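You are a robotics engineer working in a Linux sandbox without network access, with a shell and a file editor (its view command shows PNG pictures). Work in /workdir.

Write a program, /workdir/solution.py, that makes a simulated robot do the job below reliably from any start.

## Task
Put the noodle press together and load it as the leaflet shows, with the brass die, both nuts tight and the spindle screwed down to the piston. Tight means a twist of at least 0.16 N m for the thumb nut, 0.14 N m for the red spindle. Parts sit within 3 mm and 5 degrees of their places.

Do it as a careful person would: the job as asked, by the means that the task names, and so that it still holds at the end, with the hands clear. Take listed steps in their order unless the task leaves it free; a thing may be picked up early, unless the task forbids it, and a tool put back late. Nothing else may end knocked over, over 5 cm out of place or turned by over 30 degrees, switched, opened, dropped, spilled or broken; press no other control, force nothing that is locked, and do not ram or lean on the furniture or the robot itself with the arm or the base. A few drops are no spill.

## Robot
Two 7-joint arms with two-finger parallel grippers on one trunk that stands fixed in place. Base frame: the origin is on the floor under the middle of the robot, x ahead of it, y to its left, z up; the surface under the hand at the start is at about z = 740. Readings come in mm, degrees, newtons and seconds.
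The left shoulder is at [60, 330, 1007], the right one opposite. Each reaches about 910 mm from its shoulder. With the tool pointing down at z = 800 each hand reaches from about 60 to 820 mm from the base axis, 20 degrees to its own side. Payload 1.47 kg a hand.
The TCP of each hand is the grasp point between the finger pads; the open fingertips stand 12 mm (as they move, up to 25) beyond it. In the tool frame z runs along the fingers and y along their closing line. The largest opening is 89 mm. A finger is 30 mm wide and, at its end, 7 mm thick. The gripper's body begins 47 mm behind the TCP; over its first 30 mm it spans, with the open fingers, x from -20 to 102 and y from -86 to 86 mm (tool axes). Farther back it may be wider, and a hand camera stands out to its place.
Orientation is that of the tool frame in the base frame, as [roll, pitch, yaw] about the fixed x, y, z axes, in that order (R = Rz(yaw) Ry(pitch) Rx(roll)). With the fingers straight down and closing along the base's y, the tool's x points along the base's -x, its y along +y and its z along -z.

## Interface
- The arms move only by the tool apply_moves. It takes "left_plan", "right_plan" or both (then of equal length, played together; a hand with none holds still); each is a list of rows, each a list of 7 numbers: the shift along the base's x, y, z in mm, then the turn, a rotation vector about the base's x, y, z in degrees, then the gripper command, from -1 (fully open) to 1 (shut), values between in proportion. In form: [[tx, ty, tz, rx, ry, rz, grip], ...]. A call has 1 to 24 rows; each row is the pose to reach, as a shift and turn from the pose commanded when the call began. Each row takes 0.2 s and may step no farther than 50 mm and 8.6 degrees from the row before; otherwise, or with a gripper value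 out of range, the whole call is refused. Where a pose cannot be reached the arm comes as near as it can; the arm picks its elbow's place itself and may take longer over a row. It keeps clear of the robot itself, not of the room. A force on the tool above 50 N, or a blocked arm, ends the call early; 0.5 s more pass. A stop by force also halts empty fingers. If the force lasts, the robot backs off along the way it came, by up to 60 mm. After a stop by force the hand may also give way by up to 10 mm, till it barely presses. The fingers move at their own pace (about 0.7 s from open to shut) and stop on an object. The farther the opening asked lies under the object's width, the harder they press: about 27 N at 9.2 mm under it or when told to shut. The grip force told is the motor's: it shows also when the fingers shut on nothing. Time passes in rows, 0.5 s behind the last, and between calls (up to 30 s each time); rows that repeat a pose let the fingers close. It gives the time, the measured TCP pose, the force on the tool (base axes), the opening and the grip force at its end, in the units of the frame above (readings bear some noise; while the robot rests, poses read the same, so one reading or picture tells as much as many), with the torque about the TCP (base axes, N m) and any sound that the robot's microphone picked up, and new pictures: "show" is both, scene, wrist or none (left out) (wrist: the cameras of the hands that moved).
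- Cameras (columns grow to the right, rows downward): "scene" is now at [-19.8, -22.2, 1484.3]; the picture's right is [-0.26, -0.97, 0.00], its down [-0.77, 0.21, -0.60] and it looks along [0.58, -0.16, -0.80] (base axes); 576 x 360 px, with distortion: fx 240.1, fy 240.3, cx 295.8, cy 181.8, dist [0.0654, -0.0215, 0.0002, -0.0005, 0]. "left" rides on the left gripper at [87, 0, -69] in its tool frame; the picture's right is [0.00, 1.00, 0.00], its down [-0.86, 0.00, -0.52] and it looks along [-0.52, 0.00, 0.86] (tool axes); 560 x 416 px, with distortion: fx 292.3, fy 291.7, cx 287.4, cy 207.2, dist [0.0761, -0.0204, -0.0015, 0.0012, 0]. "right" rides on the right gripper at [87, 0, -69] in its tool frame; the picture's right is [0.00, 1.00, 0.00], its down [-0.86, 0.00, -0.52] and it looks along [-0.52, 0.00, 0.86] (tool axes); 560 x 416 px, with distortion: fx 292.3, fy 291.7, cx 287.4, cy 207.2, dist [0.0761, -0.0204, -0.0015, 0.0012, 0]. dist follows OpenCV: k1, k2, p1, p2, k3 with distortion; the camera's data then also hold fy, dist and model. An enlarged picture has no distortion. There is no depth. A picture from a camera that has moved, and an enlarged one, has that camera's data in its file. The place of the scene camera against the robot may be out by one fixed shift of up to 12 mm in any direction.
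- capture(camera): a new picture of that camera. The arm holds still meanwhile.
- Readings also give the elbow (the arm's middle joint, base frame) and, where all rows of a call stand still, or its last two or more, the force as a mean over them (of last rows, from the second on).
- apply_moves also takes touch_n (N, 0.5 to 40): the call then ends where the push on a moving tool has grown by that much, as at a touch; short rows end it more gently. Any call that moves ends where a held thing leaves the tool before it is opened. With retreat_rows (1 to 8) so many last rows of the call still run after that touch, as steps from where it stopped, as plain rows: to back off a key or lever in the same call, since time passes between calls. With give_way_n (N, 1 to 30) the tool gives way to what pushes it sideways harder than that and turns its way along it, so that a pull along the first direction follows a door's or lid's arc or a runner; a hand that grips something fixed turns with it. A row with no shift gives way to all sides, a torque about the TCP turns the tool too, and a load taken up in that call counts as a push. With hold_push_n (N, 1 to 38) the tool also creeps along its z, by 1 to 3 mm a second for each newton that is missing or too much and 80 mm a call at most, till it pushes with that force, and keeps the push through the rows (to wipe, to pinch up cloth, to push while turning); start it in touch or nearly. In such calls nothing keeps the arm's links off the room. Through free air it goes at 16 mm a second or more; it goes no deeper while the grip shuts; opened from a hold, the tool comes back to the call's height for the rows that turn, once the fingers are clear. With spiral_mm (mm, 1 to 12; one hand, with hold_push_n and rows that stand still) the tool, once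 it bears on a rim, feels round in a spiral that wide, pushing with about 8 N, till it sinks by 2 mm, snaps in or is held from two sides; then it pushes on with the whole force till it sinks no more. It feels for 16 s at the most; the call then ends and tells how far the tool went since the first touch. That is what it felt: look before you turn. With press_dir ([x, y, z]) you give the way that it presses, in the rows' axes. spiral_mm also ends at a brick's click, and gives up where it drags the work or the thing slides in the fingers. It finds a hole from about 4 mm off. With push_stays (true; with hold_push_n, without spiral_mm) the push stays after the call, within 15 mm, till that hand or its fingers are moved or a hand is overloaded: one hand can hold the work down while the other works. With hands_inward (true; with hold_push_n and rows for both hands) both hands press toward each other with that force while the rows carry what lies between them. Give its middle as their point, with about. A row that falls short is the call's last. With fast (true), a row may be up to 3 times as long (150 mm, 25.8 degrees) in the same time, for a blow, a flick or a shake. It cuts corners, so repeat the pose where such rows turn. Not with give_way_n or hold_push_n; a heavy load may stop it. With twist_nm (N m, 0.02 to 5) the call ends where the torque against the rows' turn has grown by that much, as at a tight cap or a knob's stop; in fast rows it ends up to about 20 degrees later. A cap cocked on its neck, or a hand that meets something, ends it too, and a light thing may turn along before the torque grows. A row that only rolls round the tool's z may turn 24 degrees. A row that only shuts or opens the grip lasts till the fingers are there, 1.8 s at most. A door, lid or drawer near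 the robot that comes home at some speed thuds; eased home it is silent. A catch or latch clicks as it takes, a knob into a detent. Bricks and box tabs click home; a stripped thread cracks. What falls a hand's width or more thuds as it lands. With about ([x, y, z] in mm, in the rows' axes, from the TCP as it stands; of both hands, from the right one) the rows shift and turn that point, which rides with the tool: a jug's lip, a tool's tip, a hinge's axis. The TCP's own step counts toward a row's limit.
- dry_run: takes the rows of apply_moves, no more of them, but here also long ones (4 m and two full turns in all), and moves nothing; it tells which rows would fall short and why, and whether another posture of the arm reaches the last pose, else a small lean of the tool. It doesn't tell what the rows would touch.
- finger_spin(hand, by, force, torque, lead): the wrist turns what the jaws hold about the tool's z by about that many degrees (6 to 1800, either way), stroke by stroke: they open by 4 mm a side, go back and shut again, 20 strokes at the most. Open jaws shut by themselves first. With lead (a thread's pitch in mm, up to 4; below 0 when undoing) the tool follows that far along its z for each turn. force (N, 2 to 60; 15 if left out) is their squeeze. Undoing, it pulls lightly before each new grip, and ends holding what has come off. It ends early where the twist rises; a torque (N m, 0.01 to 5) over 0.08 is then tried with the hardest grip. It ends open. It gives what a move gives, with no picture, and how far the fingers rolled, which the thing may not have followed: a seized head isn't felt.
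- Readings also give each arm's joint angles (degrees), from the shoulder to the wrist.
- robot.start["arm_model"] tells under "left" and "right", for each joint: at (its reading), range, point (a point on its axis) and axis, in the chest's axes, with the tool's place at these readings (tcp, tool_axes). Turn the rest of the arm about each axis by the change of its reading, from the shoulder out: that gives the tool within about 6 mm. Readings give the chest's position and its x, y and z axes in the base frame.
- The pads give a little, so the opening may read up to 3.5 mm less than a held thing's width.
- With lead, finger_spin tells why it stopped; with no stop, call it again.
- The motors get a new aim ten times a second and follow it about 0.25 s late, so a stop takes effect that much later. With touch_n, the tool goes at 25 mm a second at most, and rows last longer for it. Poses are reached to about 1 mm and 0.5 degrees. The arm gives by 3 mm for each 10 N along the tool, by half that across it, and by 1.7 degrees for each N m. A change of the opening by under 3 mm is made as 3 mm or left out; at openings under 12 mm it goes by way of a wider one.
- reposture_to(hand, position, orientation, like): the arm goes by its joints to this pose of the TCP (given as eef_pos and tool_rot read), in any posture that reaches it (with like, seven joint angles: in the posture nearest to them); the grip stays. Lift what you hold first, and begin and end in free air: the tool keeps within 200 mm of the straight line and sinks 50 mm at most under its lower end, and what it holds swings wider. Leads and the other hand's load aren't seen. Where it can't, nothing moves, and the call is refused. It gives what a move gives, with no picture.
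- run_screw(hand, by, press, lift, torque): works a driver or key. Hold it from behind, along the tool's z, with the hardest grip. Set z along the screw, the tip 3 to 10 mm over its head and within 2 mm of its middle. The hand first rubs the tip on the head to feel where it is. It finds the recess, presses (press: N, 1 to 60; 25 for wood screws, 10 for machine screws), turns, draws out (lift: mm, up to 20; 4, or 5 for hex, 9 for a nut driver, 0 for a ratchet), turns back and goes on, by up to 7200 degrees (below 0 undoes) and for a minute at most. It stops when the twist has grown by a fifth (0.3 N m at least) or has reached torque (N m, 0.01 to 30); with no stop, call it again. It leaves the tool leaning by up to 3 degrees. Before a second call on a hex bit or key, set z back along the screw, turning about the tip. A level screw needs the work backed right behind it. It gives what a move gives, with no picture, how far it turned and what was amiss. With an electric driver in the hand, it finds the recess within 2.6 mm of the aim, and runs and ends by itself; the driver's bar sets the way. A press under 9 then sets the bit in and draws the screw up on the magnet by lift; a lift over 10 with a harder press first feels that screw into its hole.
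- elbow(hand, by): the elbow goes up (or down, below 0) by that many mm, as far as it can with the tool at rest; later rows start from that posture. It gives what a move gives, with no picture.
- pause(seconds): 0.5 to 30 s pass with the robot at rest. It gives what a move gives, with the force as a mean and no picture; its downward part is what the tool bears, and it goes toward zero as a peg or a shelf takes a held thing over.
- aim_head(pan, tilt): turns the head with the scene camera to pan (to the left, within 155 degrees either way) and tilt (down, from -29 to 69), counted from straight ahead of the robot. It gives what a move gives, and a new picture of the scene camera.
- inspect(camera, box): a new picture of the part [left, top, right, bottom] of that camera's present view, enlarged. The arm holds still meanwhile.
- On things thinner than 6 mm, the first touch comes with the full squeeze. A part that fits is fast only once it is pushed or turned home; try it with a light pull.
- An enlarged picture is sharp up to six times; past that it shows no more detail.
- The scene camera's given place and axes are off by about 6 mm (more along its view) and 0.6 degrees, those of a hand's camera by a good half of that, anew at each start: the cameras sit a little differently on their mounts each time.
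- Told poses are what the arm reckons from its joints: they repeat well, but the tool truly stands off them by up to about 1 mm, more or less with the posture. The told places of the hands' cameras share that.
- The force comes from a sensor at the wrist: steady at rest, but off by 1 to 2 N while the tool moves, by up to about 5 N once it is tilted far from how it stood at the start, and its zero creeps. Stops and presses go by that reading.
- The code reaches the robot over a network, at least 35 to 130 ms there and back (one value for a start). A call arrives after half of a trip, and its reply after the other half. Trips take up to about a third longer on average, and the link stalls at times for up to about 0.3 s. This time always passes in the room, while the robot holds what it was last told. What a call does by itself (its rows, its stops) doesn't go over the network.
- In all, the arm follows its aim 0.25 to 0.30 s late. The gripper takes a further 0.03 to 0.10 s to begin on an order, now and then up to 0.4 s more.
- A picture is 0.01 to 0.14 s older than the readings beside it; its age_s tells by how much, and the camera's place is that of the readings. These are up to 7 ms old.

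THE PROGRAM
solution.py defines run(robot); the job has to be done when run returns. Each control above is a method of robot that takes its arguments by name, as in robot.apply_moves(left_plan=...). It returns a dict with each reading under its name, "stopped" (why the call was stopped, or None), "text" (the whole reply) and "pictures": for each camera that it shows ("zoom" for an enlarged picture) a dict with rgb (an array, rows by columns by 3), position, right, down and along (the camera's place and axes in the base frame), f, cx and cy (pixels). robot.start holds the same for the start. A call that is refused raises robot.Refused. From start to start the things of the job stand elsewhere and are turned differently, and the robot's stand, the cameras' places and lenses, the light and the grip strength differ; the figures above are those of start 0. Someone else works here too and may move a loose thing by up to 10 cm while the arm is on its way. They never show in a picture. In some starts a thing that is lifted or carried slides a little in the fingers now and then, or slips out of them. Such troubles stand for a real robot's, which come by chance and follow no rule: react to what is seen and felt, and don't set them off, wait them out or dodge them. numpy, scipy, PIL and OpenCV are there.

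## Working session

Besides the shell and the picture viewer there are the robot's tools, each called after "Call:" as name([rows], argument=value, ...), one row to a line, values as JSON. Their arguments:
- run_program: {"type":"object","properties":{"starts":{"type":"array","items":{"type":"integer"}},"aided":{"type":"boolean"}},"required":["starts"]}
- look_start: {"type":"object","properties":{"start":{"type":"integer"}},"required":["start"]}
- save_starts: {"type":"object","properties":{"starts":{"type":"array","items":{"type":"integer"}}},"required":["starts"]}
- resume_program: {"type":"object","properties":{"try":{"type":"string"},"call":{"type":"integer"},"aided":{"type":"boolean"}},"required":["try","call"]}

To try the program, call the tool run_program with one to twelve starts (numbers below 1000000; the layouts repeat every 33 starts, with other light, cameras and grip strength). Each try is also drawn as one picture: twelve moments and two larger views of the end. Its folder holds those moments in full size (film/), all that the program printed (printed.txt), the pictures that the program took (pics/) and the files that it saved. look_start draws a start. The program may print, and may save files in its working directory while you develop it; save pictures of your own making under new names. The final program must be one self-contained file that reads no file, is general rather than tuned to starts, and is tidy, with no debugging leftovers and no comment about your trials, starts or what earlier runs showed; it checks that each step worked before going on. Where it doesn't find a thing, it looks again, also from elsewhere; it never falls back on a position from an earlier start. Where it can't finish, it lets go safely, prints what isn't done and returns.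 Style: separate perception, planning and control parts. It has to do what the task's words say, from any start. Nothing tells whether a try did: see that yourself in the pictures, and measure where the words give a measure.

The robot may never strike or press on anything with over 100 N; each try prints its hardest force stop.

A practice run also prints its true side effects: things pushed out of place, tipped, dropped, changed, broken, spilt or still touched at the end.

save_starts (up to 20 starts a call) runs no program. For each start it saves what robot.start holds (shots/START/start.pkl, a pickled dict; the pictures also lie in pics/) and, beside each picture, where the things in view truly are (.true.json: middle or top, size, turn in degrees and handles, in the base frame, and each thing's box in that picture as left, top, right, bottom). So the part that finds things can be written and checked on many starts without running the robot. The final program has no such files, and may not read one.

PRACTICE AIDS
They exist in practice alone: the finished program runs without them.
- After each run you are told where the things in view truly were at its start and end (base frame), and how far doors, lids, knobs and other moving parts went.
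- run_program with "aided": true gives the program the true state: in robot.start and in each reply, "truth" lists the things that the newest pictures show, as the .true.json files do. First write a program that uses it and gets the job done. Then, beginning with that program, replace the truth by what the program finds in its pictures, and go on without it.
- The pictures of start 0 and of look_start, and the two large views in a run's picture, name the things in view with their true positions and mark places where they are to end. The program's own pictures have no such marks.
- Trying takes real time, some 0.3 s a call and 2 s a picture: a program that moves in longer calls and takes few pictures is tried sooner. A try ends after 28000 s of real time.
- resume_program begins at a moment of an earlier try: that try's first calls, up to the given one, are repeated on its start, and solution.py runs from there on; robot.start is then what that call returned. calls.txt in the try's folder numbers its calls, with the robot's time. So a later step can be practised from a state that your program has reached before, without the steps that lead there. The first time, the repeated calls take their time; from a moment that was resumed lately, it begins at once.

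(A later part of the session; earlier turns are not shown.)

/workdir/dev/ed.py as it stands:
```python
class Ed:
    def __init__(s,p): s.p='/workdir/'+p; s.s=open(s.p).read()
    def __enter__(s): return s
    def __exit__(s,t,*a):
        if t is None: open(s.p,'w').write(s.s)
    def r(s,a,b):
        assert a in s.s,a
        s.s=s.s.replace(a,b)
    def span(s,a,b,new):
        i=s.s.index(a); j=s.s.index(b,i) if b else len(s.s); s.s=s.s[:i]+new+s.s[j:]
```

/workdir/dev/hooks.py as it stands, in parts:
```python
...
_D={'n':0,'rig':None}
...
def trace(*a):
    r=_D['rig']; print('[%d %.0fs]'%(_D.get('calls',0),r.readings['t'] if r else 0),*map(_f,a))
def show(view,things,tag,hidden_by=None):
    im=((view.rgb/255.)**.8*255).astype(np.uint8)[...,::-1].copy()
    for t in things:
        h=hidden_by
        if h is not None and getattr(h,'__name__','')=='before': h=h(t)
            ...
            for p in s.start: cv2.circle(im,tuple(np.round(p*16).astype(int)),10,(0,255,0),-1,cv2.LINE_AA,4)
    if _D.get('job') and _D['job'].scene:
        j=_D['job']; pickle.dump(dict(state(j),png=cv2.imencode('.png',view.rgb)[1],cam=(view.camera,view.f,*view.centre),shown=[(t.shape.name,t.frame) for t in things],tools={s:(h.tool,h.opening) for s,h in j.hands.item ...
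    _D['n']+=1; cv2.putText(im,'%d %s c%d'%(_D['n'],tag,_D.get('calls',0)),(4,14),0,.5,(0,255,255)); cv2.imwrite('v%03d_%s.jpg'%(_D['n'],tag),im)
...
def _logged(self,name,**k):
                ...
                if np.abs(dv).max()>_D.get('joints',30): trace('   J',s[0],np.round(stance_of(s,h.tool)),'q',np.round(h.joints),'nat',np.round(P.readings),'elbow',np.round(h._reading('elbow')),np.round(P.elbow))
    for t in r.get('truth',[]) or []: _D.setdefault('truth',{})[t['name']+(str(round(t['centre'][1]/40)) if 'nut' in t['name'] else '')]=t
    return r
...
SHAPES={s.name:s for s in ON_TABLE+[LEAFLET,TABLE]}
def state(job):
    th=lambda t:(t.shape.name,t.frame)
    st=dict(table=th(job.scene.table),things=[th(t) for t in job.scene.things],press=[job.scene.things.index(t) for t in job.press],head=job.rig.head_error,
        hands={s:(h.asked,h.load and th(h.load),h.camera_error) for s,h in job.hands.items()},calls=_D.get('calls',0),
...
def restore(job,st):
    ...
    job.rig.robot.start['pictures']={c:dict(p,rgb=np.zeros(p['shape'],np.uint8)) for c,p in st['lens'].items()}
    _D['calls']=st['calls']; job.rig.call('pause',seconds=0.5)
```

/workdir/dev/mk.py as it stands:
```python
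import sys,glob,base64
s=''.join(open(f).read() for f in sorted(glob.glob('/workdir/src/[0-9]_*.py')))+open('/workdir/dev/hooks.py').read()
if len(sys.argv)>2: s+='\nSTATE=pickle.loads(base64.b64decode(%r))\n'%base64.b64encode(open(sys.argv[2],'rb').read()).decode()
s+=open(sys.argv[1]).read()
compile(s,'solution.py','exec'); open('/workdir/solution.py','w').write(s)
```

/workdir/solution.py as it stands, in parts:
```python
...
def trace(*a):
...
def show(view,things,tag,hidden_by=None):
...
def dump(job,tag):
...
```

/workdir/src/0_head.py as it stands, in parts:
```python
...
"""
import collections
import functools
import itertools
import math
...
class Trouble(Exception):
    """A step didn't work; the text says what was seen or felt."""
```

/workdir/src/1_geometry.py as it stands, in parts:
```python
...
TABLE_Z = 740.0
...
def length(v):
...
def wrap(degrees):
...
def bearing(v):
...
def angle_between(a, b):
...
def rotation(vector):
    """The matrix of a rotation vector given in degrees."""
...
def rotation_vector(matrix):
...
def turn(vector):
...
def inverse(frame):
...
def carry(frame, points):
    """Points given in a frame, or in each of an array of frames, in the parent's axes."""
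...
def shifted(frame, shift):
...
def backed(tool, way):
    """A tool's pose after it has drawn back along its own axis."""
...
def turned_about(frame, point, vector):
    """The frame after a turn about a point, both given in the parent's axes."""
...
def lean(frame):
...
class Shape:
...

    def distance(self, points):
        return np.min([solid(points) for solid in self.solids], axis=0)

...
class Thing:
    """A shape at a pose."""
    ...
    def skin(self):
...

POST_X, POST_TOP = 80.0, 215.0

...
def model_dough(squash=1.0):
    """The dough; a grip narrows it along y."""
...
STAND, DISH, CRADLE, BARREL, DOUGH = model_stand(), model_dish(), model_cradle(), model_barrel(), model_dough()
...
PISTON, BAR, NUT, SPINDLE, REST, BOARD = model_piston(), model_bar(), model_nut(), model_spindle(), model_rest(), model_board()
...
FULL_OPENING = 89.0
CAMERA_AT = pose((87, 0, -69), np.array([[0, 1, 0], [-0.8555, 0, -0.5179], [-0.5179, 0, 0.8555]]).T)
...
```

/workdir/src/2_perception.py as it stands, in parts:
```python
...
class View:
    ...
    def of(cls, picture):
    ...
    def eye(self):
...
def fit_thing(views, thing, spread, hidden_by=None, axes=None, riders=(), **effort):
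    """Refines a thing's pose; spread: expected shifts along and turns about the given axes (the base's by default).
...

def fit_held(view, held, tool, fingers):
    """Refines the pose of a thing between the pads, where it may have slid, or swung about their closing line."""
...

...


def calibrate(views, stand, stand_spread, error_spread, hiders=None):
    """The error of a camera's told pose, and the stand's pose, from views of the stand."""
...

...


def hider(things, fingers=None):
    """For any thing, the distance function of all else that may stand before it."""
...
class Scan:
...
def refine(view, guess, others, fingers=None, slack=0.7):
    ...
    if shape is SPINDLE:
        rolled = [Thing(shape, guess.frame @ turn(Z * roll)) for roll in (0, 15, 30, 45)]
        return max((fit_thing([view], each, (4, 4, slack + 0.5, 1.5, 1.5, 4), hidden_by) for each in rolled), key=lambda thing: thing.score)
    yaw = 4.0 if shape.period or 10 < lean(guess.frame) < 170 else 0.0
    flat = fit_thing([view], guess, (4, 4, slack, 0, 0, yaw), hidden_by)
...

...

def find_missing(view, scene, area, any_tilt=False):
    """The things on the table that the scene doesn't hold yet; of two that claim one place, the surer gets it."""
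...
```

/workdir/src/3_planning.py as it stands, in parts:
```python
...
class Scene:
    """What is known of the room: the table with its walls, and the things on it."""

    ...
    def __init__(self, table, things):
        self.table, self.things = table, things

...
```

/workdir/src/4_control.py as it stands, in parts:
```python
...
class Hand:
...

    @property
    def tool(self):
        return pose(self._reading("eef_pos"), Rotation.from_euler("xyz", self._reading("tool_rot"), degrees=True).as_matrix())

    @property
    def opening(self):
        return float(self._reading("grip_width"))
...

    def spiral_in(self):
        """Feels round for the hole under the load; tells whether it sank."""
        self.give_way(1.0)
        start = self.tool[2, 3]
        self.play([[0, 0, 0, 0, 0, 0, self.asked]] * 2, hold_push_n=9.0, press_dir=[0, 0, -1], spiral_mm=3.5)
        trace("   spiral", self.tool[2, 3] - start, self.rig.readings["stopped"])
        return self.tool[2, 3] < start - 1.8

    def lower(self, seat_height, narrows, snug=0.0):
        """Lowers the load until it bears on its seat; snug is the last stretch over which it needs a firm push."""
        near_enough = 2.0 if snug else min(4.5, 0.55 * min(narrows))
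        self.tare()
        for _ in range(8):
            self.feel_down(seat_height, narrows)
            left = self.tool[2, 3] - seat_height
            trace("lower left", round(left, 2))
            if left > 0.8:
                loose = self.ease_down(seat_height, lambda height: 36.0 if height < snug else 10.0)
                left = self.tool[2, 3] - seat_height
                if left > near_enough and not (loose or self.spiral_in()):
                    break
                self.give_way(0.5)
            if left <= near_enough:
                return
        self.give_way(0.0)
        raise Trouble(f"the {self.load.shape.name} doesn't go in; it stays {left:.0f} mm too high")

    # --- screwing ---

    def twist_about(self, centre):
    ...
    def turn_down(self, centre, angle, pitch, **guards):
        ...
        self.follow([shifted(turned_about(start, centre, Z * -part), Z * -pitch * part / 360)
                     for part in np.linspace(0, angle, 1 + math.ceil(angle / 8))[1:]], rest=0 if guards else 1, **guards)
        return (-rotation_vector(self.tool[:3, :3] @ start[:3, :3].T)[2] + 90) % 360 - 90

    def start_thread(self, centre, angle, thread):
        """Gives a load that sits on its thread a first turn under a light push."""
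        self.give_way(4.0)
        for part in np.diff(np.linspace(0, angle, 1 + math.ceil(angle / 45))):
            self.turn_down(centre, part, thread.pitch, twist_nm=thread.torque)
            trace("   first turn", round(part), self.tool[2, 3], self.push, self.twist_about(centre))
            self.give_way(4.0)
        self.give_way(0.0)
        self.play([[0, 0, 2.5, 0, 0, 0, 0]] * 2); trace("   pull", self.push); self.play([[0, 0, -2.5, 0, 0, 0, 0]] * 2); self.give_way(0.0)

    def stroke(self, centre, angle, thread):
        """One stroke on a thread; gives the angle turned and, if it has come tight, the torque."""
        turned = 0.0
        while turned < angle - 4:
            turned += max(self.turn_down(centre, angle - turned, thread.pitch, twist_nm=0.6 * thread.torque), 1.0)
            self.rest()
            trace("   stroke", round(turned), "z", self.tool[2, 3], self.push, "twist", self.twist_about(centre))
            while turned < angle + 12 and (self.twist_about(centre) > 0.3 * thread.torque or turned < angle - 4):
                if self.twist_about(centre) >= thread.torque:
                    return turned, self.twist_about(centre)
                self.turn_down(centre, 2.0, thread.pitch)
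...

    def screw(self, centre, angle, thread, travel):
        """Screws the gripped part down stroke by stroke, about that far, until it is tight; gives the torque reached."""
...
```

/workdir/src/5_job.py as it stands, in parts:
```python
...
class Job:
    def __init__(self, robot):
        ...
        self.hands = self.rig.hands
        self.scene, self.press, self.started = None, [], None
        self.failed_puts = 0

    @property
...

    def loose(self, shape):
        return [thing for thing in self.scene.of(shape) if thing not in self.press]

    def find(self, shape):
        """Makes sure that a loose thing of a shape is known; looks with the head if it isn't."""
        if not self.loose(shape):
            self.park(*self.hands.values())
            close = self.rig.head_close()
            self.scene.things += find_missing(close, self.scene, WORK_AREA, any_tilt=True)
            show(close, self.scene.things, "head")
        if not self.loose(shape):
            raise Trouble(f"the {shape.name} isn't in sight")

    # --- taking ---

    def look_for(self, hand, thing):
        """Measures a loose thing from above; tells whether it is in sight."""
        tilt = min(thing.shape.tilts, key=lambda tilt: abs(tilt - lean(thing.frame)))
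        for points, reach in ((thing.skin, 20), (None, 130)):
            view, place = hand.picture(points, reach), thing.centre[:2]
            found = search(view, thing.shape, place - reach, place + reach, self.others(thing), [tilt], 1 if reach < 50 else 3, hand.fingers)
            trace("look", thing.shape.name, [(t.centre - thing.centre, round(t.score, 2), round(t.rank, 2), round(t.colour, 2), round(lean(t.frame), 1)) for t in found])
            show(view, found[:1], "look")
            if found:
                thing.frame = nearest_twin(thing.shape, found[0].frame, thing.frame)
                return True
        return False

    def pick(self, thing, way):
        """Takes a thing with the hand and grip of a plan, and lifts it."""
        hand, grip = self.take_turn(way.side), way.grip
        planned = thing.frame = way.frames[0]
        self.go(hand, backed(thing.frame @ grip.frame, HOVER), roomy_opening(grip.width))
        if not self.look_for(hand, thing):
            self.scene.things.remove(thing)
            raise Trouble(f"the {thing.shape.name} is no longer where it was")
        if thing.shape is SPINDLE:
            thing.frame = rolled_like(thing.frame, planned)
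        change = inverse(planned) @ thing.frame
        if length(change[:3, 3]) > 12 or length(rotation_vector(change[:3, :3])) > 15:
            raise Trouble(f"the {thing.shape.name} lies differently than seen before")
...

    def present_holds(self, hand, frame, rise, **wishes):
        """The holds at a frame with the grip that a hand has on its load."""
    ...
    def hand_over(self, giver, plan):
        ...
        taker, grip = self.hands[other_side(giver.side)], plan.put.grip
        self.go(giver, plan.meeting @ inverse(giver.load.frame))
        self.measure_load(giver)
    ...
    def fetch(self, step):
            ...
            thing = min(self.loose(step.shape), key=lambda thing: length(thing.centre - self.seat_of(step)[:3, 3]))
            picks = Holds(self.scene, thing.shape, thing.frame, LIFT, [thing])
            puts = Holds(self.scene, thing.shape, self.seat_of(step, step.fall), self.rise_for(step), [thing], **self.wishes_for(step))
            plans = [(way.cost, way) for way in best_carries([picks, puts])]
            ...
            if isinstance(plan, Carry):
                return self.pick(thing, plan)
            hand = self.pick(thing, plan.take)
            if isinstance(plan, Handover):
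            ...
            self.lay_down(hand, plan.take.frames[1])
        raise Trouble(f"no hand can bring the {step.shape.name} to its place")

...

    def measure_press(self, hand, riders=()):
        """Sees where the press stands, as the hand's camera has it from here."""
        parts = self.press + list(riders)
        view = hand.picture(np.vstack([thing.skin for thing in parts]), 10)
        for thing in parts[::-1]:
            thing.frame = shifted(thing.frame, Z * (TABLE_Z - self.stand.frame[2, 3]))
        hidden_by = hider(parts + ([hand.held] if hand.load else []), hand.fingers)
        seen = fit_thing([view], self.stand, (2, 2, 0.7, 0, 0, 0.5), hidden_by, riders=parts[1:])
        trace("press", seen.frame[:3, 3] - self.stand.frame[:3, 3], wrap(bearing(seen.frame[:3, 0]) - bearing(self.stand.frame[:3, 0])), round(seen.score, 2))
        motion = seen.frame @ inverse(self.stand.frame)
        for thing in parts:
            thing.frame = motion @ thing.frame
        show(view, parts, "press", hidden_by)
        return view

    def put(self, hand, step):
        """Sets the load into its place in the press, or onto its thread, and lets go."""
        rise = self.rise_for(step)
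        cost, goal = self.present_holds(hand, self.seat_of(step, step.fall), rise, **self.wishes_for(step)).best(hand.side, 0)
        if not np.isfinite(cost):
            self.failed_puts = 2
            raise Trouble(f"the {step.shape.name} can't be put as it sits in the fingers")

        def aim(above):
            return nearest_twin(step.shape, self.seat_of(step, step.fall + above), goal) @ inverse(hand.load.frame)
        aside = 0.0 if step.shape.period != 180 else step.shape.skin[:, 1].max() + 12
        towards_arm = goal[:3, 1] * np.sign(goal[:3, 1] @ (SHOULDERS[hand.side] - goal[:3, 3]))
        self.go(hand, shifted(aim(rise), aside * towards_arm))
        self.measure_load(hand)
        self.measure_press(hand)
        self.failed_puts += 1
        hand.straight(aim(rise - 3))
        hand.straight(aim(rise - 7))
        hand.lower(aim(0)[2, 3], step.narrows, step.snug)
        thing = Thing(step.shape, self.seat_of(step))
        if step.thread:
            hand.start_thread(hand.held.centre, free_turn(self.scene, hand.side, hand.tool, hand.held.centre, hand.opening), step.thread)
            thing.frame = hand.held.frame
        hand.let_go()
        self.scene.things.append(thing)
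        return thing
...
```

```bash
cd /workdir; cp -r src /tmp/src_bak_$(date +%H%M); python3 - <<'E'
import sys; sys.path.insert(0,'dev')
from ed import Ed
with Ed('src/4_control.py') as e:
    e.span('    def lower(self','    # --- screwing ---','''    def lower(self, seat_height, narrows, snug=0.0):
        """Lowers the load until it bears on its seat or sticks; snug is the last stretch over which it needs a firm push."""
        for _ in range(8):
            self.feel_down(seat_height, narrows)
            left = self.tool[2, 3] - seat_height
            trace("lower left", round(left, 2))
            if left <= 0.8:
                return
            loose = self.ease_down(seat_height, lambda height: 36.0 if height < snug else 10.0)
            self.give_way(0.5)
            if not loose or self.tool[2, 3] < seat_height + 1.5:
                return

    def draw_out(self, height):
        """Lifts the load straight out of where it sticks."""
        for _ in range(4):
            if self.tool[2, 3] < height - 3:
                self.give_way(0.0)
                self.straight(shifted(self.tool, Z * (height - self.tool[2, 3])), 5, touch_n=12.0)

''')
    e.span('    def spiral_in(self','    def lower(self','''    def spiral_in(self):
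        """Feels round for the hole under the load."""
        start = self.tool[2, 3]
        self.play([[0, 0, 0, 0, 0, 0, self.asked]] * 2, hold_push_n=9.0, press_dir=[0, 0, -1], spiral_mm=3.5)
        trace("   spiral", self.tool[2, 3] - start, self.rig.readings["text"][:200])
        self.give_way(0.5)

''')
    e.span('    def start_thread(self','    def stroke(self','''    def start_thread(self, centre, angle, thread):
        """Turns a load that sits on its thread under a light push until a light pull shows that it has caught."""
        for _ in range(4):
            turned = 0.0
            for part in np.diff(np.linspace(0, angle, 1 + math.ceil(angle / 45))):
                self.give_way(4.0)
                turned += self.turn_down(centre, part, thread.pitch, twist_nm=thread.torque)
                trace("   first turn", round(part), self.tool[2, 3], self.push, self.twist_about(centre))
            self.give_way(0.0)
            before, start = self.push[2], self.tool
            self.straight(shifted(start, Z * 3.0), rest=1)
            pull = before - self.push[2]
            trace("   pull", pull, self.push)
            self.straight(start, rest=1)
            if pull > 2.0:
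                return
            self.turn_down(centre, -turned, thread.pitch)
        raise Trouble(f"the {self.load.shape.name} doesn't catch its thread")

''')
    e.r("np.linspace(0, angle, 1 + math.ceil(angle / 8))[1:]], rest=0 if guards","np.linspace(0, angle, 2 + int(abs(angle) / 8))[1:]], rest=0 if guards")
    e.span('    def screw(self',None,'''    def screw(self, thing, seat_height, angle, thread):
        """Screws a gripped thing down stroke by stroke, to about a height, until it is tight; gives the torque reached."""
        start, centre, sunk = self.tool, thing.centre, 0.0
        wide, travel = roomy_opening(self.opening), thing.frame[2, 3] - seat_height
        while sunk < travel + 4.0:
            before = self.tool
            self.give_way(1.5)
            start = shifted(start, (self.tool - before)[:3, 3] * (1, 1, 0))
            turned, torque = self.stroke(centre, angle, thread)
            sunk += thread.pitch * turned / 360
            thing.frame[2, 3] = seat_height + max(travel - sunk, 0)
            lever = np.eye(3) - rotation(Z * -turned)
            centre += lever.T @ self.push * GIVE[0] / (lever[0] @ lever[0] + 0.5)
            self.give_way(0.0)
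            self.set_opening(wide)
            if torque:
                return torque
            grip = shifted(start, Z * -min(sunk, travel))
            self.follow([turned_about(grip, centre, Z * -part) for part in np.linspace(turned, 0, 1 + math.ceil(turned / 8))[1:]], rest=1)
            self.tare()
            self.set_opening(0.0)
        raise Trouble(f"the {thing.shape.name} turns without coming tight")
''')
with Ed('src/2_perception.py') as e:
    e.span('def fit_held(','def calibrate(','''def fit_held(view, held, tool, hidden_by):
    """Refines the pose of a thing between the pads, where it may have slid, or swung about their closing line."""
    axes = tool[:3, :3]

    def best_of(frames):
        return best_fit([view], held.shape, frames, (2.5, 0.8, 3, 1.2, 4, 1.2), hidden_by, axes, reach=9.0)
    seen = best_of([held.frame])
    if seen.score < 0.5:
        pivot = carry(tool, Z * 17.0)
        far = best_of([turned_about(shifted(held.frame, Z * -sunk), pivot, axes[:, 1] * angle)
                       for sunk in (0, 8) for angle in range(-48, 49, 12)])
        seen = far if far.score > seen.score + 0.08 else seen
    return seen


''')
    e.r('''def fit_held(''','''def best_fit(views, shape, frames, *arguments, **effort):
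    """The best of the fits that start from some frames; the lobes of the spindle's knob are tried in several turns."""
    rolls = (0, 15, 30, 45) if shape is SPINDLE else (0,)
    return max((fit_thing(views, Thing(shape, frame @ turn(Z * roll)), *arguments, **effort) for frame in frames for roll in rolls),
               key=lambda thing: thing.score)


def fit_held(''')
    e.r('''        rolled = [Thing(shape, guess.frame @ turn(Z * roll)) for roll in (0, 15, 30, 45)]
        return max((fit_thing([view], each, (4, 4, slack + 0.5, 1.5, 1.5, 4), hidden_by) for each in rolled), key=lambda thing: thing.score)
''','''        return best_fit([view], shape, [guess.frame], (4, 4, slack + 0.5, 1.5, 1.5, 4), hidden_by)
''')
    e.span('def find_missing(',None,'''def find_missing(view, scene, area, fingers=None, only=None):
    """The things on the table that the scene doesn't hold yet; of two that claim one place, the surer gets it.

    only: the one shape that is sought, however it may lie.
    """
    missing = collections.Counter(ON_TABLE) - collections.Counter(thing.shape for thing in scene.things)
    claims = [thing for shape, count in missing.items() if only in (None, shape)
              for thing in search(view, shape, *area, scene.things, only and shape.tilts, count + 2, fingers, slack=1)]
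    found = []
    for thing in sorted(claims, key=lambda thing: -thing.rank):
        if (missing[thing.shape] and thing.rank + thing.colour > 1.55 and thing.colour > 0.15 and scene.on_table(thing.centre[None])
                and not clashes(thing, found + [other for other in scene.phantoms if other.shape is thing.shape])):
            missing[thing.shape] -= 1
            found.append(thing)
            trace("   found", thing.shape.name, thing.centre, round(lean(thing.frame)), thing.score, thing.rank, thing.colour)
    return found
''')
with Ed('src/3_planning.py') as e:
    e.r('''    """What is known of the room: the table with its walls, and the things on it."""''','''    """What is known of the room: the table with its walls, the things on it, and phantoms that a closer look disproved."""''')
    e.r("self.table, self.things = table, things","self.table, self.things, self.phantoms = table, things, []")
with Ed('src/1_geometry.py') as e:
    e.r('''    def distance(self, points):
        return self.shape.distance((points''','''    @property
    def lies_on_table(self):
        return self.skin[:, 2].min() < TABLE_Z + 8.0

    def distance(self, points):
        return self.shape.distance((points''')
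with Ed('src/5_job.py') as e:
    e.r('''        self.scene, self.press, self.started = None, [], None
        self.failed_puts = 0
''','''        self.scene = None
        self.press = []  # the stand and the parts that are known to sit in it
        self.pending = None  # the part that has been set in but isn't checked yet
        self.last_seen = None  # where a part that has gone missing was last known to be
        self.failed_puts = 0
''')
    e.span('    def loose(self','    def present_holds(','''    def loose(self, shape):
        return [thing for thing in self.scene.of(shape) if thing not in self.press]

    def look_from_elsewhere(self, target, distances, used=()):
        """Brings a hand to where its camera looks at a point, from another direction than the eyes used; gives that hand."""
        options = []
        for side in SIDES:
            for tool, cost in zip(*viewpoints(self.scene, side, target, distances)):
                apart = min((angle_between(carry(tool, CAMERA_AT[:3, 3]) - target, eye - target) for eye in used), default=0)
                options.append((cost - min(apart, 50) / 10, side, tool))
        for _, side, tool in sorted(options, key=lambda option: option[0])[:5]:
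            with contextlib.suppress(Trouble):
                self.go(self.take_turn(side), tool, FULL_OPENING)
                return self.hands[side]
        return None

    def search_views(self):
        """Pictures of the table, each with its area and the fingers in it: near the last trace, from the head, then all over."""
        near = self.stand.centre if self.last_seen is None else self.last_seen
        places = [carry(self.stand.frame, (x, y, 0))[:2] for x, y in ((0, 130), (0, -130), (170, 0), (-170, 0))]
        places += list(itertools.product((380, 600, 800), range(-480, 600, 260)))
        places.sort(key=lambda place: length(place - near[:2]))
        for place in ([] if self.last_seen is None else [near[:2]]) + [None] + places:
            if place is None:
                self.park(*self.hands.values())
                yield self.rig.head_close(), WORK_AREA, None
            elif self.scene.on_table(np.array([[*place, TABLE_Z]])):
                hand = self.look_from_elsewhere(np.append(place, TABLE_Z), (330, 420, 520))
                if hand:
                    yield hand.picture(), (np.subtract(place, 200), np.add(place, 200)), hand.fingers

    def find(self, shape):
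        """Makes sure that a loose thing of a shape is known."""
        if self.loose(shape) and self.last_seen is None:
            return
        for count, (view, area, fingers) in enumerate(self.search_views()):
            found = find_missing(view, self.scene, area, fingers, shape)
            self.scene.things += found
            show(view, found, "search")
            if found or (count > 0 and self.loose(shape)):
                self.last_seen = None
                return
        raise Trouble(f"the {shape.name} is nowhere to be seen", final=True)

    # --- taking ---

    def look_for(self, hand, thing):
        """Measures a loose thing from above; tells whether it is in sight."""
        shape, place, others = thing.shape, thing.centre[:2], self.others(thing)
        view = hand.picture(thing.skin, 20)
        if thing.lies_on_table:
            found = search(view, shape, place - 20, place + 20, others, shape.tilts, 1, hand.fingers)
        else:
            found = [best_fit([view], shape, [thing.frame], (3, 3, 3, 5, 5, 4), hider(others, hand.fingers))]
        trace("look", thing.shape.name, [(t.centre - thing.centre, round(t.score, 2), round(getattr(t, "rank", 0), 2), round(getattr(t, "colour", 0), 2), round(lean(t.frame), 1)) for t in found])
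        show(view, found[:1], "look")
        if not found or found[0].score < 0.45:
            view = hand.picture()
            wider = search(view, shape, place - 130, place + 130, others, shape.tilts, 3, hand.fingers)
            trace("look wider", thing.shape.name, [(t.centre - thing.centre, round(t.score, 2), round(t.rank, 2), round(t.colour, 2), round(lean(t.frame), 1)) for t in wider])
            show(view, wider[:1], "look")
            found = [each for each in wider[:1] if length(each.centre - thing.centre) > 12 and each.score > 0.45] or found
        if found:
            thing.frame = nearest_twin(shape, found[0].frame, thing.frame)
        return bool(found)

    def pick(self, thing, way, rise):
        """Takes a thing with the hand and grip of a plan, and lifts it."""
        hand, grip = self.take_turn(way.side), way.grip
        planned = thing.frame = way.frames[0]
        self.go(hand, backed(thing.frame @ grip.frame, HOVER), roomy_opening(grip.width))
        if not self.look_for(hand, thing):
            self.scene.things.remove(thing)
            self.scene.phantoms.append(thing)
            self.last_seen = thing.centre
            raise Trouble(f"the {thing.shape.name} isn't where it was seen")
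        if thing.shape is SPINDLE:
            thing.frame = rolled_like(thing.frame, planned)
        change = inverse(planned) @ thing.frame
        if length(change[:3, 3]) > 12 or length(rotation_vector(change[:3, :3])) > 15:
            raise Trouble(f"the {thing.shape.name} lies differently than seen before")
        hand.close_on(thing.shape, thing.frame @ grip.frame, grip.width)
        hand.load, self.failed_puts = Thing(thing.shape, inverse(hand.tool) @ thing.frame), 0
        self.scene.things.remove(thing)
        hand.straight(shifted(hand.tool, Z * rise), 10, rest=1)
        self.measure_load(hand)
        return hand

    def measure_load(self, hand, among=()):
        """Sees how the load sits in the fingers; among: things that may hide a part of it."""
        held = hand.held
        if held.shape is DOUGH:
            held.shape = model_dough(hand.opening / 39.4)
        view, hidden_by = hand.picture(held.skin, 10), hider(among, hand.fingers)
        seen = fit_held(view, held, hand.tool, hidden_by)
        show(view, [seen], "load", hidden_by)
        trace("load", hand.tool[:3, :3].T @ (seen.centre - held.centre), hand.tool[:3, :3].T @ rotation_vector(seen.frame[:3, :3] @ held.frame[:3, :3].T), round(seen.score, 2))
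        if seen.score < 0.35:
            raise Trouble(f"the {held.shape.name} isn't seen in the {hand.side} hand")
        hand.load.frame = inverse(hand.tool) @ seen.frame

''')
    e.r('''            picks = Holds(self.scene, thing.shape, thing.frame, LIFT, [thing])
''','''            rise = LIFT if thing.lies_on_table else max(LIFT, self.seat_of(step, step.fall + self.rise_for(step))[2, 3] - thing.frame[2, 3])
            picks = Holds(self.scene, thing.shape, thing.frame, rise, [thing])
''')
    e.r("self.pick(thing, plan)","self.pick(thing, plan, rise)")
    e.r("self.pick(thing, plan.take)","self.pick(thing, plan.take, rise)")
    e.r('''raise Trouble(f"no hand can bring the {step.shape.name} to its place")''','''raise Trouble(f"no hand can bring the {step.shape.name} to its place")''')
    e.span('    def measure_press(',None,'''    def measure_press(self, hand, riders=()):
        """Sees where the press stands, as the hand's camera has it from here."""
        parts = self.press + list(riders)
        view = hand.picture(np.vstack([thing.skin for thing in parts]), 10)
        hidden_by = hider(parts + ([hand.held] if hand.load else []), hand.fingers)

        def fit_from(start):
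            move_together(parts, shifted(start, Z * (TABLE_Z - start[2, 3])))
            return fit_thing([view], self.stand, (2, 2, 0.7, 0, 0, 0.5), hidden_by, riders=parts[1:])
        known = self.stand.frame
        seen = fit_from(known)
        trace("press", seen.frame[:3, 3] - known[:3, 3], wrap(bearing(seen.frame[:3, 0]) - bearing(known[:3, 0])), round(seen.score, 2))
        if seen.score < 0.36:
            view = hand.picture()
            guesses = Scan(view, STAND, known[:2, 3] - 130, known[:2, 3] + 130).candidates(0, 2)
            others = [fit_from(nearest_twin(STAND, fit_thing([view], guess, (5, 5, 0, 0, 0, 2), reach=14.0).frame, known)) for guess in guesses]
            trace("press wider", [(t.frame[:3, 3] - known[:3, 3], t.score) for t in others])
            seen = max([seen] + [other for other in others if other.score > seen.score + 0.08], key=lambda thing: thing.score)
        move_together(parts, seen.frame)
        show(view, parts, "press", hidden_by)
        if length(seen.frame[:3, 3] - known[:3, 3]) > 10 or angle_between(seen.frame[:3, 0], known[:3, 0]) > 5:
            raise Trouble("the press stands elsewhere than before")

    def put(self, hand, step):
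        """Sets the load into its place in the press, or onto its thread, and lets go."""
        rise = self.rise_for(step)
        cost, goal = self.present_holds(hand, self.seat_of(step, step.fall), rise, **self.wishes_for(step)).best(hand.side, 0)
        if not np.isfinite(cost):
            self.failed_puts = 2
            raise Trouble(f"the {step.shape.name} can't be put as it sits in the fingers")

        def aim(above):
            return nearest_twin(step.shape, self.seat_of(step, step.fall + above), goal) @ inverse(hand.load.frame)
        aside = 0.0 if step.shape.period != 180 else step.shape.skin[:, 1].max() + 12
        towards_arm = goal[:3, 1] * np.sign(goal[:3, 1] @ (SHOULDERS[hand.side] - goal[:3, 3]))
        self.go(hand, shifted(aim(rise), aside * towards_arm))
        self.measure_load(hand)
        self.measure_press(hand)
        self.failed_puts += 1
        hand.straight(aim(rise - 3))
        hand.straight(aim(rise - 7))
        try:
            self.insert(hand, step)
        except Trouble:
            if hand.is_holding():
                hand.draw_out(aim(rise)[2, 3])
            raise
        self.pending = Thing(step.shape, hand.held.frame if step.thread else self.seat_of(step))
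        self.scene.things.append(self.pending)
        hand.let_go()

    def insert(self, hand, step):
        """Lowers the load into the press by feel, and sees that it is down and hasn't just crept up in the fingers."""
        near_enough = 2.5 if step.snug else min(4.5, 0.55 * min(step.narrows))

        def height():
            return hand.held.frame[2, 3] - self.seat_of(step, step.fall)[2, 3]
        hand.tare()
        for attempt in range(3):
            if attempt == 1 + bool(step.snug):
                hand.spiral_in()
                self.measure_load(hand, self.press)
            hand.lower(hand.tool[2, 3] - height(), step.narrows, step.snug)
            self.measure_load(hand, self.press)
            trace("inserted", height())
            if height() <= near_enough:
                break
        else:
            raise Trouble(f"the {step.shape.name} doesn't go in; it stays {height():.0f} mm too high")
        if step.thread:
            centre = hand.held.centre
            hand.start_thread(centre, free_turn(self.scene, hand.side, hand.tool, centre, hand.opening), step.thread)

    def tighten(self, thing, step):
        """Screws a part that sits on its thread down until it is tight."""
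        travel = thing.frame[2, 3] - self.seat_of(step)[2, 3]
        plan = plan_strokes(Holds(self.scene, step.shape, rolled_like(self.seat_of(step), thing.frame), max(travel, 1), [thing]))
        trace("strokes", plan.side, plan.grip.family, plan.angle, round(plan.cost, 1), "travel", travel)
        hand, thing.frame = self.take_turn(plan.side), shifted(plan.frame, Z * travel)
        self.go(hand, backed(thing.frame @ plan.grip.frame, HOVER), roomy_opening(plan.grip.width))
        self.measure_press(hand, [thing])
        view = hand.picture(thing.skin, 15)
        seen = best_fit([view], step.shape, [thing.frame], (1.5, 1.5, 3, 0, 0, 10 if step.shape.period else 0), hider(self.press, hand.fingers))
        trace("on thread", seen.centre - thing.centre, seen.score)
        show(view, [seen], "thread")
        if seen.score < 0.35:
            self.give_up_pending(None)
        thing.frame = nearest_twin(step.shape, seen.frame, thing.frame)
        hand.close_on(step.shape, thing.frame @ plan.grip.frame, plan.grip.width)
        try:
            torque = hand.screw(thing, self.seat_of(step)[2, 3], plan.angle, step.thread)
        finally:
            hand.let_go()
        print(f"the {step.shape.name} is tight at {torque:.2f} N m")
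        thing.frame = rolled_like(self.seat_of(step), thing.frame)

    def confirm(self, thing, step):
        """Checks by sight that a part sits in its place; in doubt, it looks from elsewhere too."""
        hand, eyes = min(self.hands.values(), key=lambda hand: length(hand.tool[:3, 3] - thing.centre)), []
        for _ in range(3):
            self.measure_press(hand, [thing])
            view, hidden_by = hand.picture(thing.skin, 15), hider(self.press, hand.fingers)
            seen = best_fit([view], thing.shape, [thing.frame], (2, 2, 2.5, 2, 2, 10 if thing.shape is SPINDLE else 1), hidden_by)
            miss = seen.centre - thing.centre
            trace("placed", step.shape.name, self.stand.frame[:3, :3].T @ miss, lean(seen.frame), seen.score)
            show(view, [seen], "placed", hidden_by)
            if seen.score > 0.35 and np.abs(miss).max() < 3.0 and lean(seen.frame) < 4.5:
                thing.frame = shifted(thing.frame, miss * (0.5, 0.5, 0))
                return
            eyes.append(view.eye)
            hand = len(eyes) < 3 and self.look_from_elsewhere(thing.centre, (190, 260, 340), eyes)
            if not hand:
                break
        self.give_up_pending(seen if seen.score > 0.45 else None)

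    def give_up_pending(self, seen):
        """Counts the part that was set in as loose again: where it is seen, or else as missing."""
        thing, self.pending = self.pending, None
        if seen:
            thing.frame = seen.frame
        else:
            self.scene.things.remove(thing)
            self.last_seen = thing.centre
        raise Trouble(f"the {thing.shape.name} doesn't sit in its place")

    # --- the course of the job ---

    def install(self, step):
        if self.pending is None:
            self.put(self.fetch(step), step)
        if step.thread:
            self.tighten(self.pending, step)
        self.confirm(self.pending, step)
        self.press.append(self.pending)
        self.pending = None

    def recover(self, step):
        """After a setback: finds out what the hands still hold, and draws the empty ones back."""
        for hand in self.hands.values():
            if hand.load is not None and not hand.is_holding():
                trace("lost", hand.load.shape.name, "at", hand.held.centre)
                held, seat = hand.held, self.seat_of(step, step.fall if step.thread else 0)
                if length((held.frame - seat)[:2, 3]) < 10:
                    self.pending = Thing(step.shape, seat)
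                    self.scene.things.append(self.pending)
                else:
                    self.last_seen = held.centre
                hand.let_go()
            elif hand.load is None and self.scene.hand_gap(hand.side, hand.tool[None], hand.opening)[0] < 8:
                hand.let_go()

    def complete(self):
        for step in STEPS[len(self.press) - 1:]:
            for setbacks in itertools.count():
                dump(self, len(self.press) - 1)
                try:
                    if setbacks:
                        self.recover(step)
                    self.install(step)
                    break
                except Trouble as trouble:
                    print(f"setback: {trouble}")
                    if trouble.final or setbacks >= 9:
                        raise

    def withdraw(self):
        """Lays down what the hands may hold, and takes them clear of the work."""
        for hand in self.hands.values():
            if hand.load is not None:
                with contextlib.suppress(Trouble):
                    self.lay_down(hand)
            with contextlib.suppress(Trouble):
                self.park(hand)


def run(robot):
    job = Job(robot)
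    try:
        job.survey()
        job.complete()
        print("the press is put together and loaded")
    except Trouble as trouble:
        print(f"stopped: {trouble}")
        print("not done: " + ", ".join(step.shape.name for step in STEPS[max(len(job.press) - 1, 0):]))
    job.withdraw()
''')
    e.r('''        self.go(giver, plan.meeting''','''        self.go(giver, plan.meeting''')
with Ed('src/1_geometry.py') as e:
    e.r('''POST_X, POST_TOP =''','''def move_together(things, frame):
    """Moves the first of some things to a frame, and the others with it."""
    motion = frame @ inverse(things[0].frame)
    for thing in things:
        thing.frame = motion @ thing.frame


POST_X, POST_TOP =''')
with Ed('src/0_head.py') as e:
    e.r('import collections\n','import collections\nimport contextlib\n')
    e.r('''    """A step didn't work; the text says what was seen or felt."""
''','''    """A step didn't work; the text says what was seen or felt. If it is final, another try won't help."""

    def __init__(self, text, final=False):
        super().__init__(text)
        self.final = final
''')
E
cat > dev/x1.py <<'E'
_run=run
def run(robot):
    t0=time.time()
    try: _run(robot)
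    except Exception: traceback.print_exc()
    trace('real time',time.time()-t0,'cpu',time.process_time())
    print('.'*2100)
E
python3 dev/mk.py dev/x1.py; python3 -m pyflakes solution.py 2>&1 | head
```

```text
python3.13: No module named pyflakes
```

```bash
cd /workdir; python3 - <<'E'
import sys; sys.path.insert(0,'dev')
from ed import Ed
with Ed('dev/hooks.py') as e:
    e.r('''    r=_D['rig']; print('[%d %.0fs]'%(_D.get('calls',0),r.readings['t'] if r else 0),*map(_f,a))
''','''    r=_D['rig']
    with open('log.txt','a') as f: _print('[%d %.0fs]'%(_D.get('calls',0),r.readings['t'] if r else 0),*map(_f,a),file=f)
_print=print
def print(*a): trace('PRINT',*a); _print(*a)
''')
    e.r('''    if _D.get('job') and''','''    if _D.get('last_truth') and tag in('look','placed','thread','load'):
        for t in things:
            c=[q for q in _D['last_truth'] if t.shape.name.split()[-1] in q['name'] and 'board' not in q['name'] and 'rest' not in q['name']]
            if c: q=min(c,key=lambda q:length(t.centre-q['centre'])); trace('      err',t.centre-q['centre'])
    if _D.get('job') and''')
    e.r("dict(state(j),png","dict(state(j),truth=_D.get('last_truth'),png")
    e.span("    for t in r.get('truth'","    return r","    if name=='inspect' and r.get('truth'): _D['last_truth']=r['truth']\n")
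    e.r("def state(job):","def state(job):")
    e.r("head=job.rig.head_error,","head=job.rig.head_error,pending=job.pending and job.scene.things.index(job.pending),last_seen=job.last_seen,")
    e.r("    _D['calls']=st['calls'];","    job.pending=st.get('pending') and job.scene.things[st['pending']]; job.last_seen=st.get('last_seen')\n    _D['calls']=st['calls'];")
E
cat > dev/x1.py <<'E'
_run=run
def run(robot):
    t0=time.time()
    try: _run(robot)
    except Exception: print(traceback.format_exc()[-700:])
    print('real %.0f cpu %.0f'%(time.time()-t0,time.process_time()))
E
python3 dev/mk.py dev/x1.py; python3 -c "
import json;print(json.load(open('shots/0/pics/000_scene.true.json'))[:1] if isinstance(json.load(open('shots/0/pics/000_scene.true.json')),list) else str(json.load(open('shots/0/pics/000_scene.true.json')))[:500])"
```

```text
{'time_s': 0.0, 'things': [{'name': 'noodle press stand', 'centre': [527.0, -68.0, 847.0], 'size': [220.0, 120.0, 215.0], 'yaw': -38.0, 'tilt': 0, 'foot_top_z': [740.0, 955.0], 'box': [241, 126, 295, 211]}, {'name': 'noodle dish', 'centre': [409.0, 132.0, 759.0], 'size': [91.0, 91.0, 38.0], 'yaw': -108.0, 'tilt': 0, 'foot_top_z': [740.0, 778.0], 'box': [201, 206, 230, 232]}, {'name': 'wooden cradle', 'centre': [597.0, 170.0, 748.0], 'size': [196.0, 76.0, 16.0], 'yaw': 113.0, 'tilt': 0, 'foot_top
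```

Call:
run_program(starts=[1,3,4], aided=true)

```text
start 1: the program ran to its end; ended at 558 s after 313 calls; force stops 0; side effects: press dough broken; picture: runs/024_start1/film.png
truly, at the start (base frame, mm): noodle press stand middle [629.0, -6.0, 847.0], turned -89.0 degrees; noodle dish middle [601.0, 199.0, 759.0], turned 17.0 degrees; wooden cradle middle [783.0, 218.0, 748.0], turned 76.0 degrees; brass die middle [582.0, 326.0, 750.0], turned 0.0 degrees; steel barrel middle [747.0, -302.0, 775.0], turned 0.0 degrees; rice dough middle [490.0, -331.0, 771.0], turned -49.0 degrees; piston middle [475.0, -95.0, 757.0], turned 19.0 degrees; cross bar middle [592.0, -252.0, 749.0], turned -101.0 degrees; thumb nut middle [450.0, -179.0, 748.0], turned -20.0 degrees; thumb nut middle [725.0, -166.0, 748.0], turned 46.0 degrees; red spindle middle [576.0, -433.0, 756.0], turned -29.0 degrees; dough board middle [469.0, -354.0, 742.0], turned -91.0 degrees; slotted steel die middle [598.0, 406.0, 750.0], turned -100.0 degrees; spindle rest middle [653.0, -350.0, 755.0], turned -100.0 degrees
truly, at the end (base frame, mm): noodle press stand middle [629.0, -6.0, 847.0], turned -89.0 degrees; noodle dish middle [628.0, -7.0, 783.0], turned -58.0 degrees; wooden cradle middle [630.0, -7.0, 824.0], turned 91.0 degrees; brass die middle [629.0, -7.0, 834.0], turned -76.0 degrees; steel barrel middle [629.0, -6.0, 872.0], turned 86.0 degrees; rice dough middle [636.0, -4.0, 920.0], turned 47.0 degrees; piston middle [475.0, -95.0, 757.0], turned 19.0 degrees; cross bar middle [592.0, -252.0, 749.0], turned -101.0 degrees; thumb nut middle [450.0, -179.0, 748.0], turned -20.0 degrees; thumb nut middle [725.0, -166.0, 748.0], turned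 46.0 degrees; red spindle middle [576.0, -433.0, 756.0], turned -29.0 degrees; noodle press leaflet middle [960.0, 58.0, 873.0], turned -102.0 degrees; spindle rest middle [653.0, -350.0, 755.0], turned -100.0 degrees; dough board middle [469.0, -354.0, 742.0], turned -91.0 degrees; slotted steel die middle [598.0, 406.0, 750.0], turned -100.0 degrees
setback: the cradle slipped in the left hand
setback: the barrel slipped in the right hand
setback: the barrel isn't where it was seen
setback: the barrel isn't where it was seen
setback: the barrel isn't where it was seen
setback: the barrel isn't where it was seen
setback: the barrel isn't where it was seen
setback: the press stands elsewhere than before
setback: the dough slipped in the right hand
setback: the press stands elsewhere than before
setback: the press stands elsewhere than before
setback: the press stands elsewhere than before
  sqnorm = x.dot(x)
solution.py:88: RuntimeWarning: overflow encountered in matmul
  return pose(-frame[:3, :3].T @ frame[:3, 3], frame[:3, :3].T)
setback: the press stands elsewhere than before
solution.py:305: RuntimeWarning: overflow encountered in matmul
  motion = frame @ inverse(things[0].frame)
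solution.py:307: RuntimeWarning: invalid value encountered in matmul
  thing.frame = motion @ thing.frame
solution.py:93: RuntimeWarning: invalid value encountered in matmul
  turned = np.asarray(points, float) @ np.swapaxes(frame[..., :3, :3], -1, -2)
solution.py:305: RuntimeWarning: invalid value encountered in matmul
  motion = frame @ inverse(things[0].frame)
  s = (x.conj() * x).real
f.confirm(self.pending, step)
    ~~~~~~~~~~~~^^^^^^^^^^^^^^^^^^^^
  File "solution.py", line 2103, in confirm
    view, hidden_by = hand.picture(thing.skin, 15), hider(self.press, hand.fingers)
                      ~~~~~~~~~~~~^^^^^^^^^^^^^^^^
  File "solution.py", line 1471, in picture
    return self.rig.picture(self.side, box, self.camera_error)
           ~~~~~~~~~~~~~~~~^^^^^^^^^^^^^^^^^^^^^^^^^^^^^^^^^^^
  File "solution.py", line 1399, in picture
    view = View.of(self.call("inspect", camera=camera, box=[int(round(edge)) for edge in box])["pictures"]["zoom"])
                                                                ~~~~~^^^^^^
ValueError: cannot convert float NaN to integer

real 837 cpu 98

start 3: the program ran to its end; ended at 316 s after 190 calls; force stops 0; side effects: press barrel is still touched; picture: runs/024_start3/film.png
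truly, at the start (base frame, mm): noodle press stand middle [599.0, -52.0, 847.0], turned -11.0 degrees; noodle dish middle [474.0, 117.0, 759.0], turned -22.0 degrees; wooden cradle middle [638.0, 249.0, 748.0], turned 87.0 degrees; brass die middle [466.0, 255.0, 750.0], turned -114.0 degrees; steel barrel middle [383.0, -497.0, 775.0], turned -174.0 degrees; rice dough middle [752.0, -225.0, 766.0], turned 140.0 degrees; piston middle [576.0, -499.0, 757.0], turned -47.0 degrees; cross bar middle [443.0, -228.0, 749.0], turned -127.0 degrees; thumb nut middle [485.0, -524.0, 748.0], turned 89.0 degrees; thumb nut middle [422.0, -6.0, 748.0], turned -10.0 degrees; red spindle middle [617.0, -200.0, 756.0], turned -162.0 degrees; dough board middle [447.0, -390.0, 742.0], turned -94.0 degrees; spindle rest middle [628.0, -388.0, 755.0], turned -94.0 degrees; noodle press leaflet middle [886.0, 56.0, 873.0], turned -93.0 degrees; slotted steel die middle [497.0, 359.0, 750.0], turned -94.0 degrees
truly, at the end (base frame, mm): noodle press stand middle [599.0, -52.0, 847.0], turned -11.0 degrees; noodle dish middle [599.0, -51.0, 783.0], turned -1.0 degrees; wooden cradle middle [599.0, -53.0, 824.0], turned 169.0 degrees; brass die middle [599.0, -53.0, 834.0], turned -154.0 degrees; steel barrel middle [453.0, -298.0, 1191.0], turned -128.0 degrees; rice dough middle [752.0, -225.0, 766.0], turned 140.0 degrees; piston middle [576.0, -499.0, 757.0], turned -47.0 degrees; cross bar middle [443.0, -228.0, 749.0], turned -127.0 degrees; thumb nut middle [485.0, -524.0, 748.0], turned 89.0 degrees; thumb nut middle [422.0, -6.0, 748.0], turned -10.0 degrees; red spindle middle [617.0, -200.0, 756.0], turned -162.0 degrees
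setback: the cradle lies differently than seen before
setback: the cradle slipped in the left hand
setback: the barrel lies differently than seen before
setback: the barrel isn't seen in the right hand
setback: the barrel isn't seen in the right hand
setback: the barrel isn't seen in the right hand
setback: the barrel isn't seen in the right hand
setback: the barrel isn't seen in the right hand
setback: the barrel isn't seen in the right hand
setback: the barrel isn't seen in the right hand
setback: the barrel isn't seen in the right hand
setback: the barrel isn't seen in the right hand
stopped: the barrel isn't seen in the right hand
not done: barrel, dough, piston, cross bar, thumb nut, thumb nut, spindle
real 558 cpu 48

start 4: the program ran to its end; ended at 714 s after 393 calls; force stops 0; side effects: none; picture: runs/024_start4/film.png
truly, at the start (base frame, mm): noodle press stand middle [504.0, -104.0, 847.0], turned -101.0 degrees; noodle dish middle [340.0, -124.0, 759.0], turned 76.0 degrees; wooden cradle middle [600.0, 140.0, 748.0], turned -73.0 degrees; brass die middle [442.0, 169.0, 750.0], turned 133.0 degrees; steel barrel middle [368.0, -225.0, 775.0], turned 57.0 degrees; rice dough middle [347.0, -467.0, 769.0], turned 50.0 degrees; piston middle [626.0, -462.0, 757.0], turned -141.0 degrees; cross bar middle [600.0, -291.0, 749.0], turned 167.0 degrees; thumb nut middle [616.0, -190.0, 748.0], turned 168.0 degrees; thumb nut middle [598.0, -370.0, 748.0], turned 59.0 degrees; red spindle middle [371.0, -331.0, 756.0], turned -42.0 degrees; dough board middle [397.0, -448.0, 742.0], turned -79.0 degrees; spindle rest middle [517.0, -445.0, 755.0], turned -102.0 degrees; slotted steel die middle [486.0, 312.0, 750.0], turned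 -102.0 degrees; noodle press leaflet middle [793.0, -80.0, 873.0], turned -102.0 degrees
truly, at the end (base frame, mm): noodle press stand middle [504.0, -103.0, 847.0], turned -101.0 degrees; noodle dish middle [503.0, -102.0, 783.0], turned 110.0 degrees; wooden cradle middle [504.0, -104.0, 824.0], turned -101.0 degrees; brass die middle [504.0, -104.0, 834.0], turned 110.0 degrees; steel barrel middle [504.0, -103.0, 872.0], turned 105.0 degrees; piston middle [505.0, -103.0, 907.0], turned -92.0 degrees; cross bar middle [503.0, -103.0, 937.0], turned -101.0 degrees; thumb nut middle [519.0, -25.0, 950.0], turned 171.0 degrees; thumb nut middle [598.0, -370.0, 748.0], turned 59.0 degrees; red spindle middle [371.0, -331.0, 756.0], turned -42.0 degrees
setback: the dough can't be put as it sits in the fingers
the thumb nut is tight at 0.29 N m
setback: the press stands elsewhere than before
setback: the thumb nut doesn't sit in its place
setback: no hand can bring the thumb nut to its place
setback: no hand can bring the thumb nut to its place
setback: no hand can bring the thumb nut to its place
setback: no hand can bring the thumb nut to its place
setback: no hand can bring the thumb nut to its place
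setback: no hand can bring the thumb nut to its place
setback: no hand can bring the thumb nut to its place
setback: no hand can bring the thumb nut to its place
stopped: no hand can bring the thumb nut to its place
not done: thumb nut, thumb nut, spindle
real 1244 cpu 80
```

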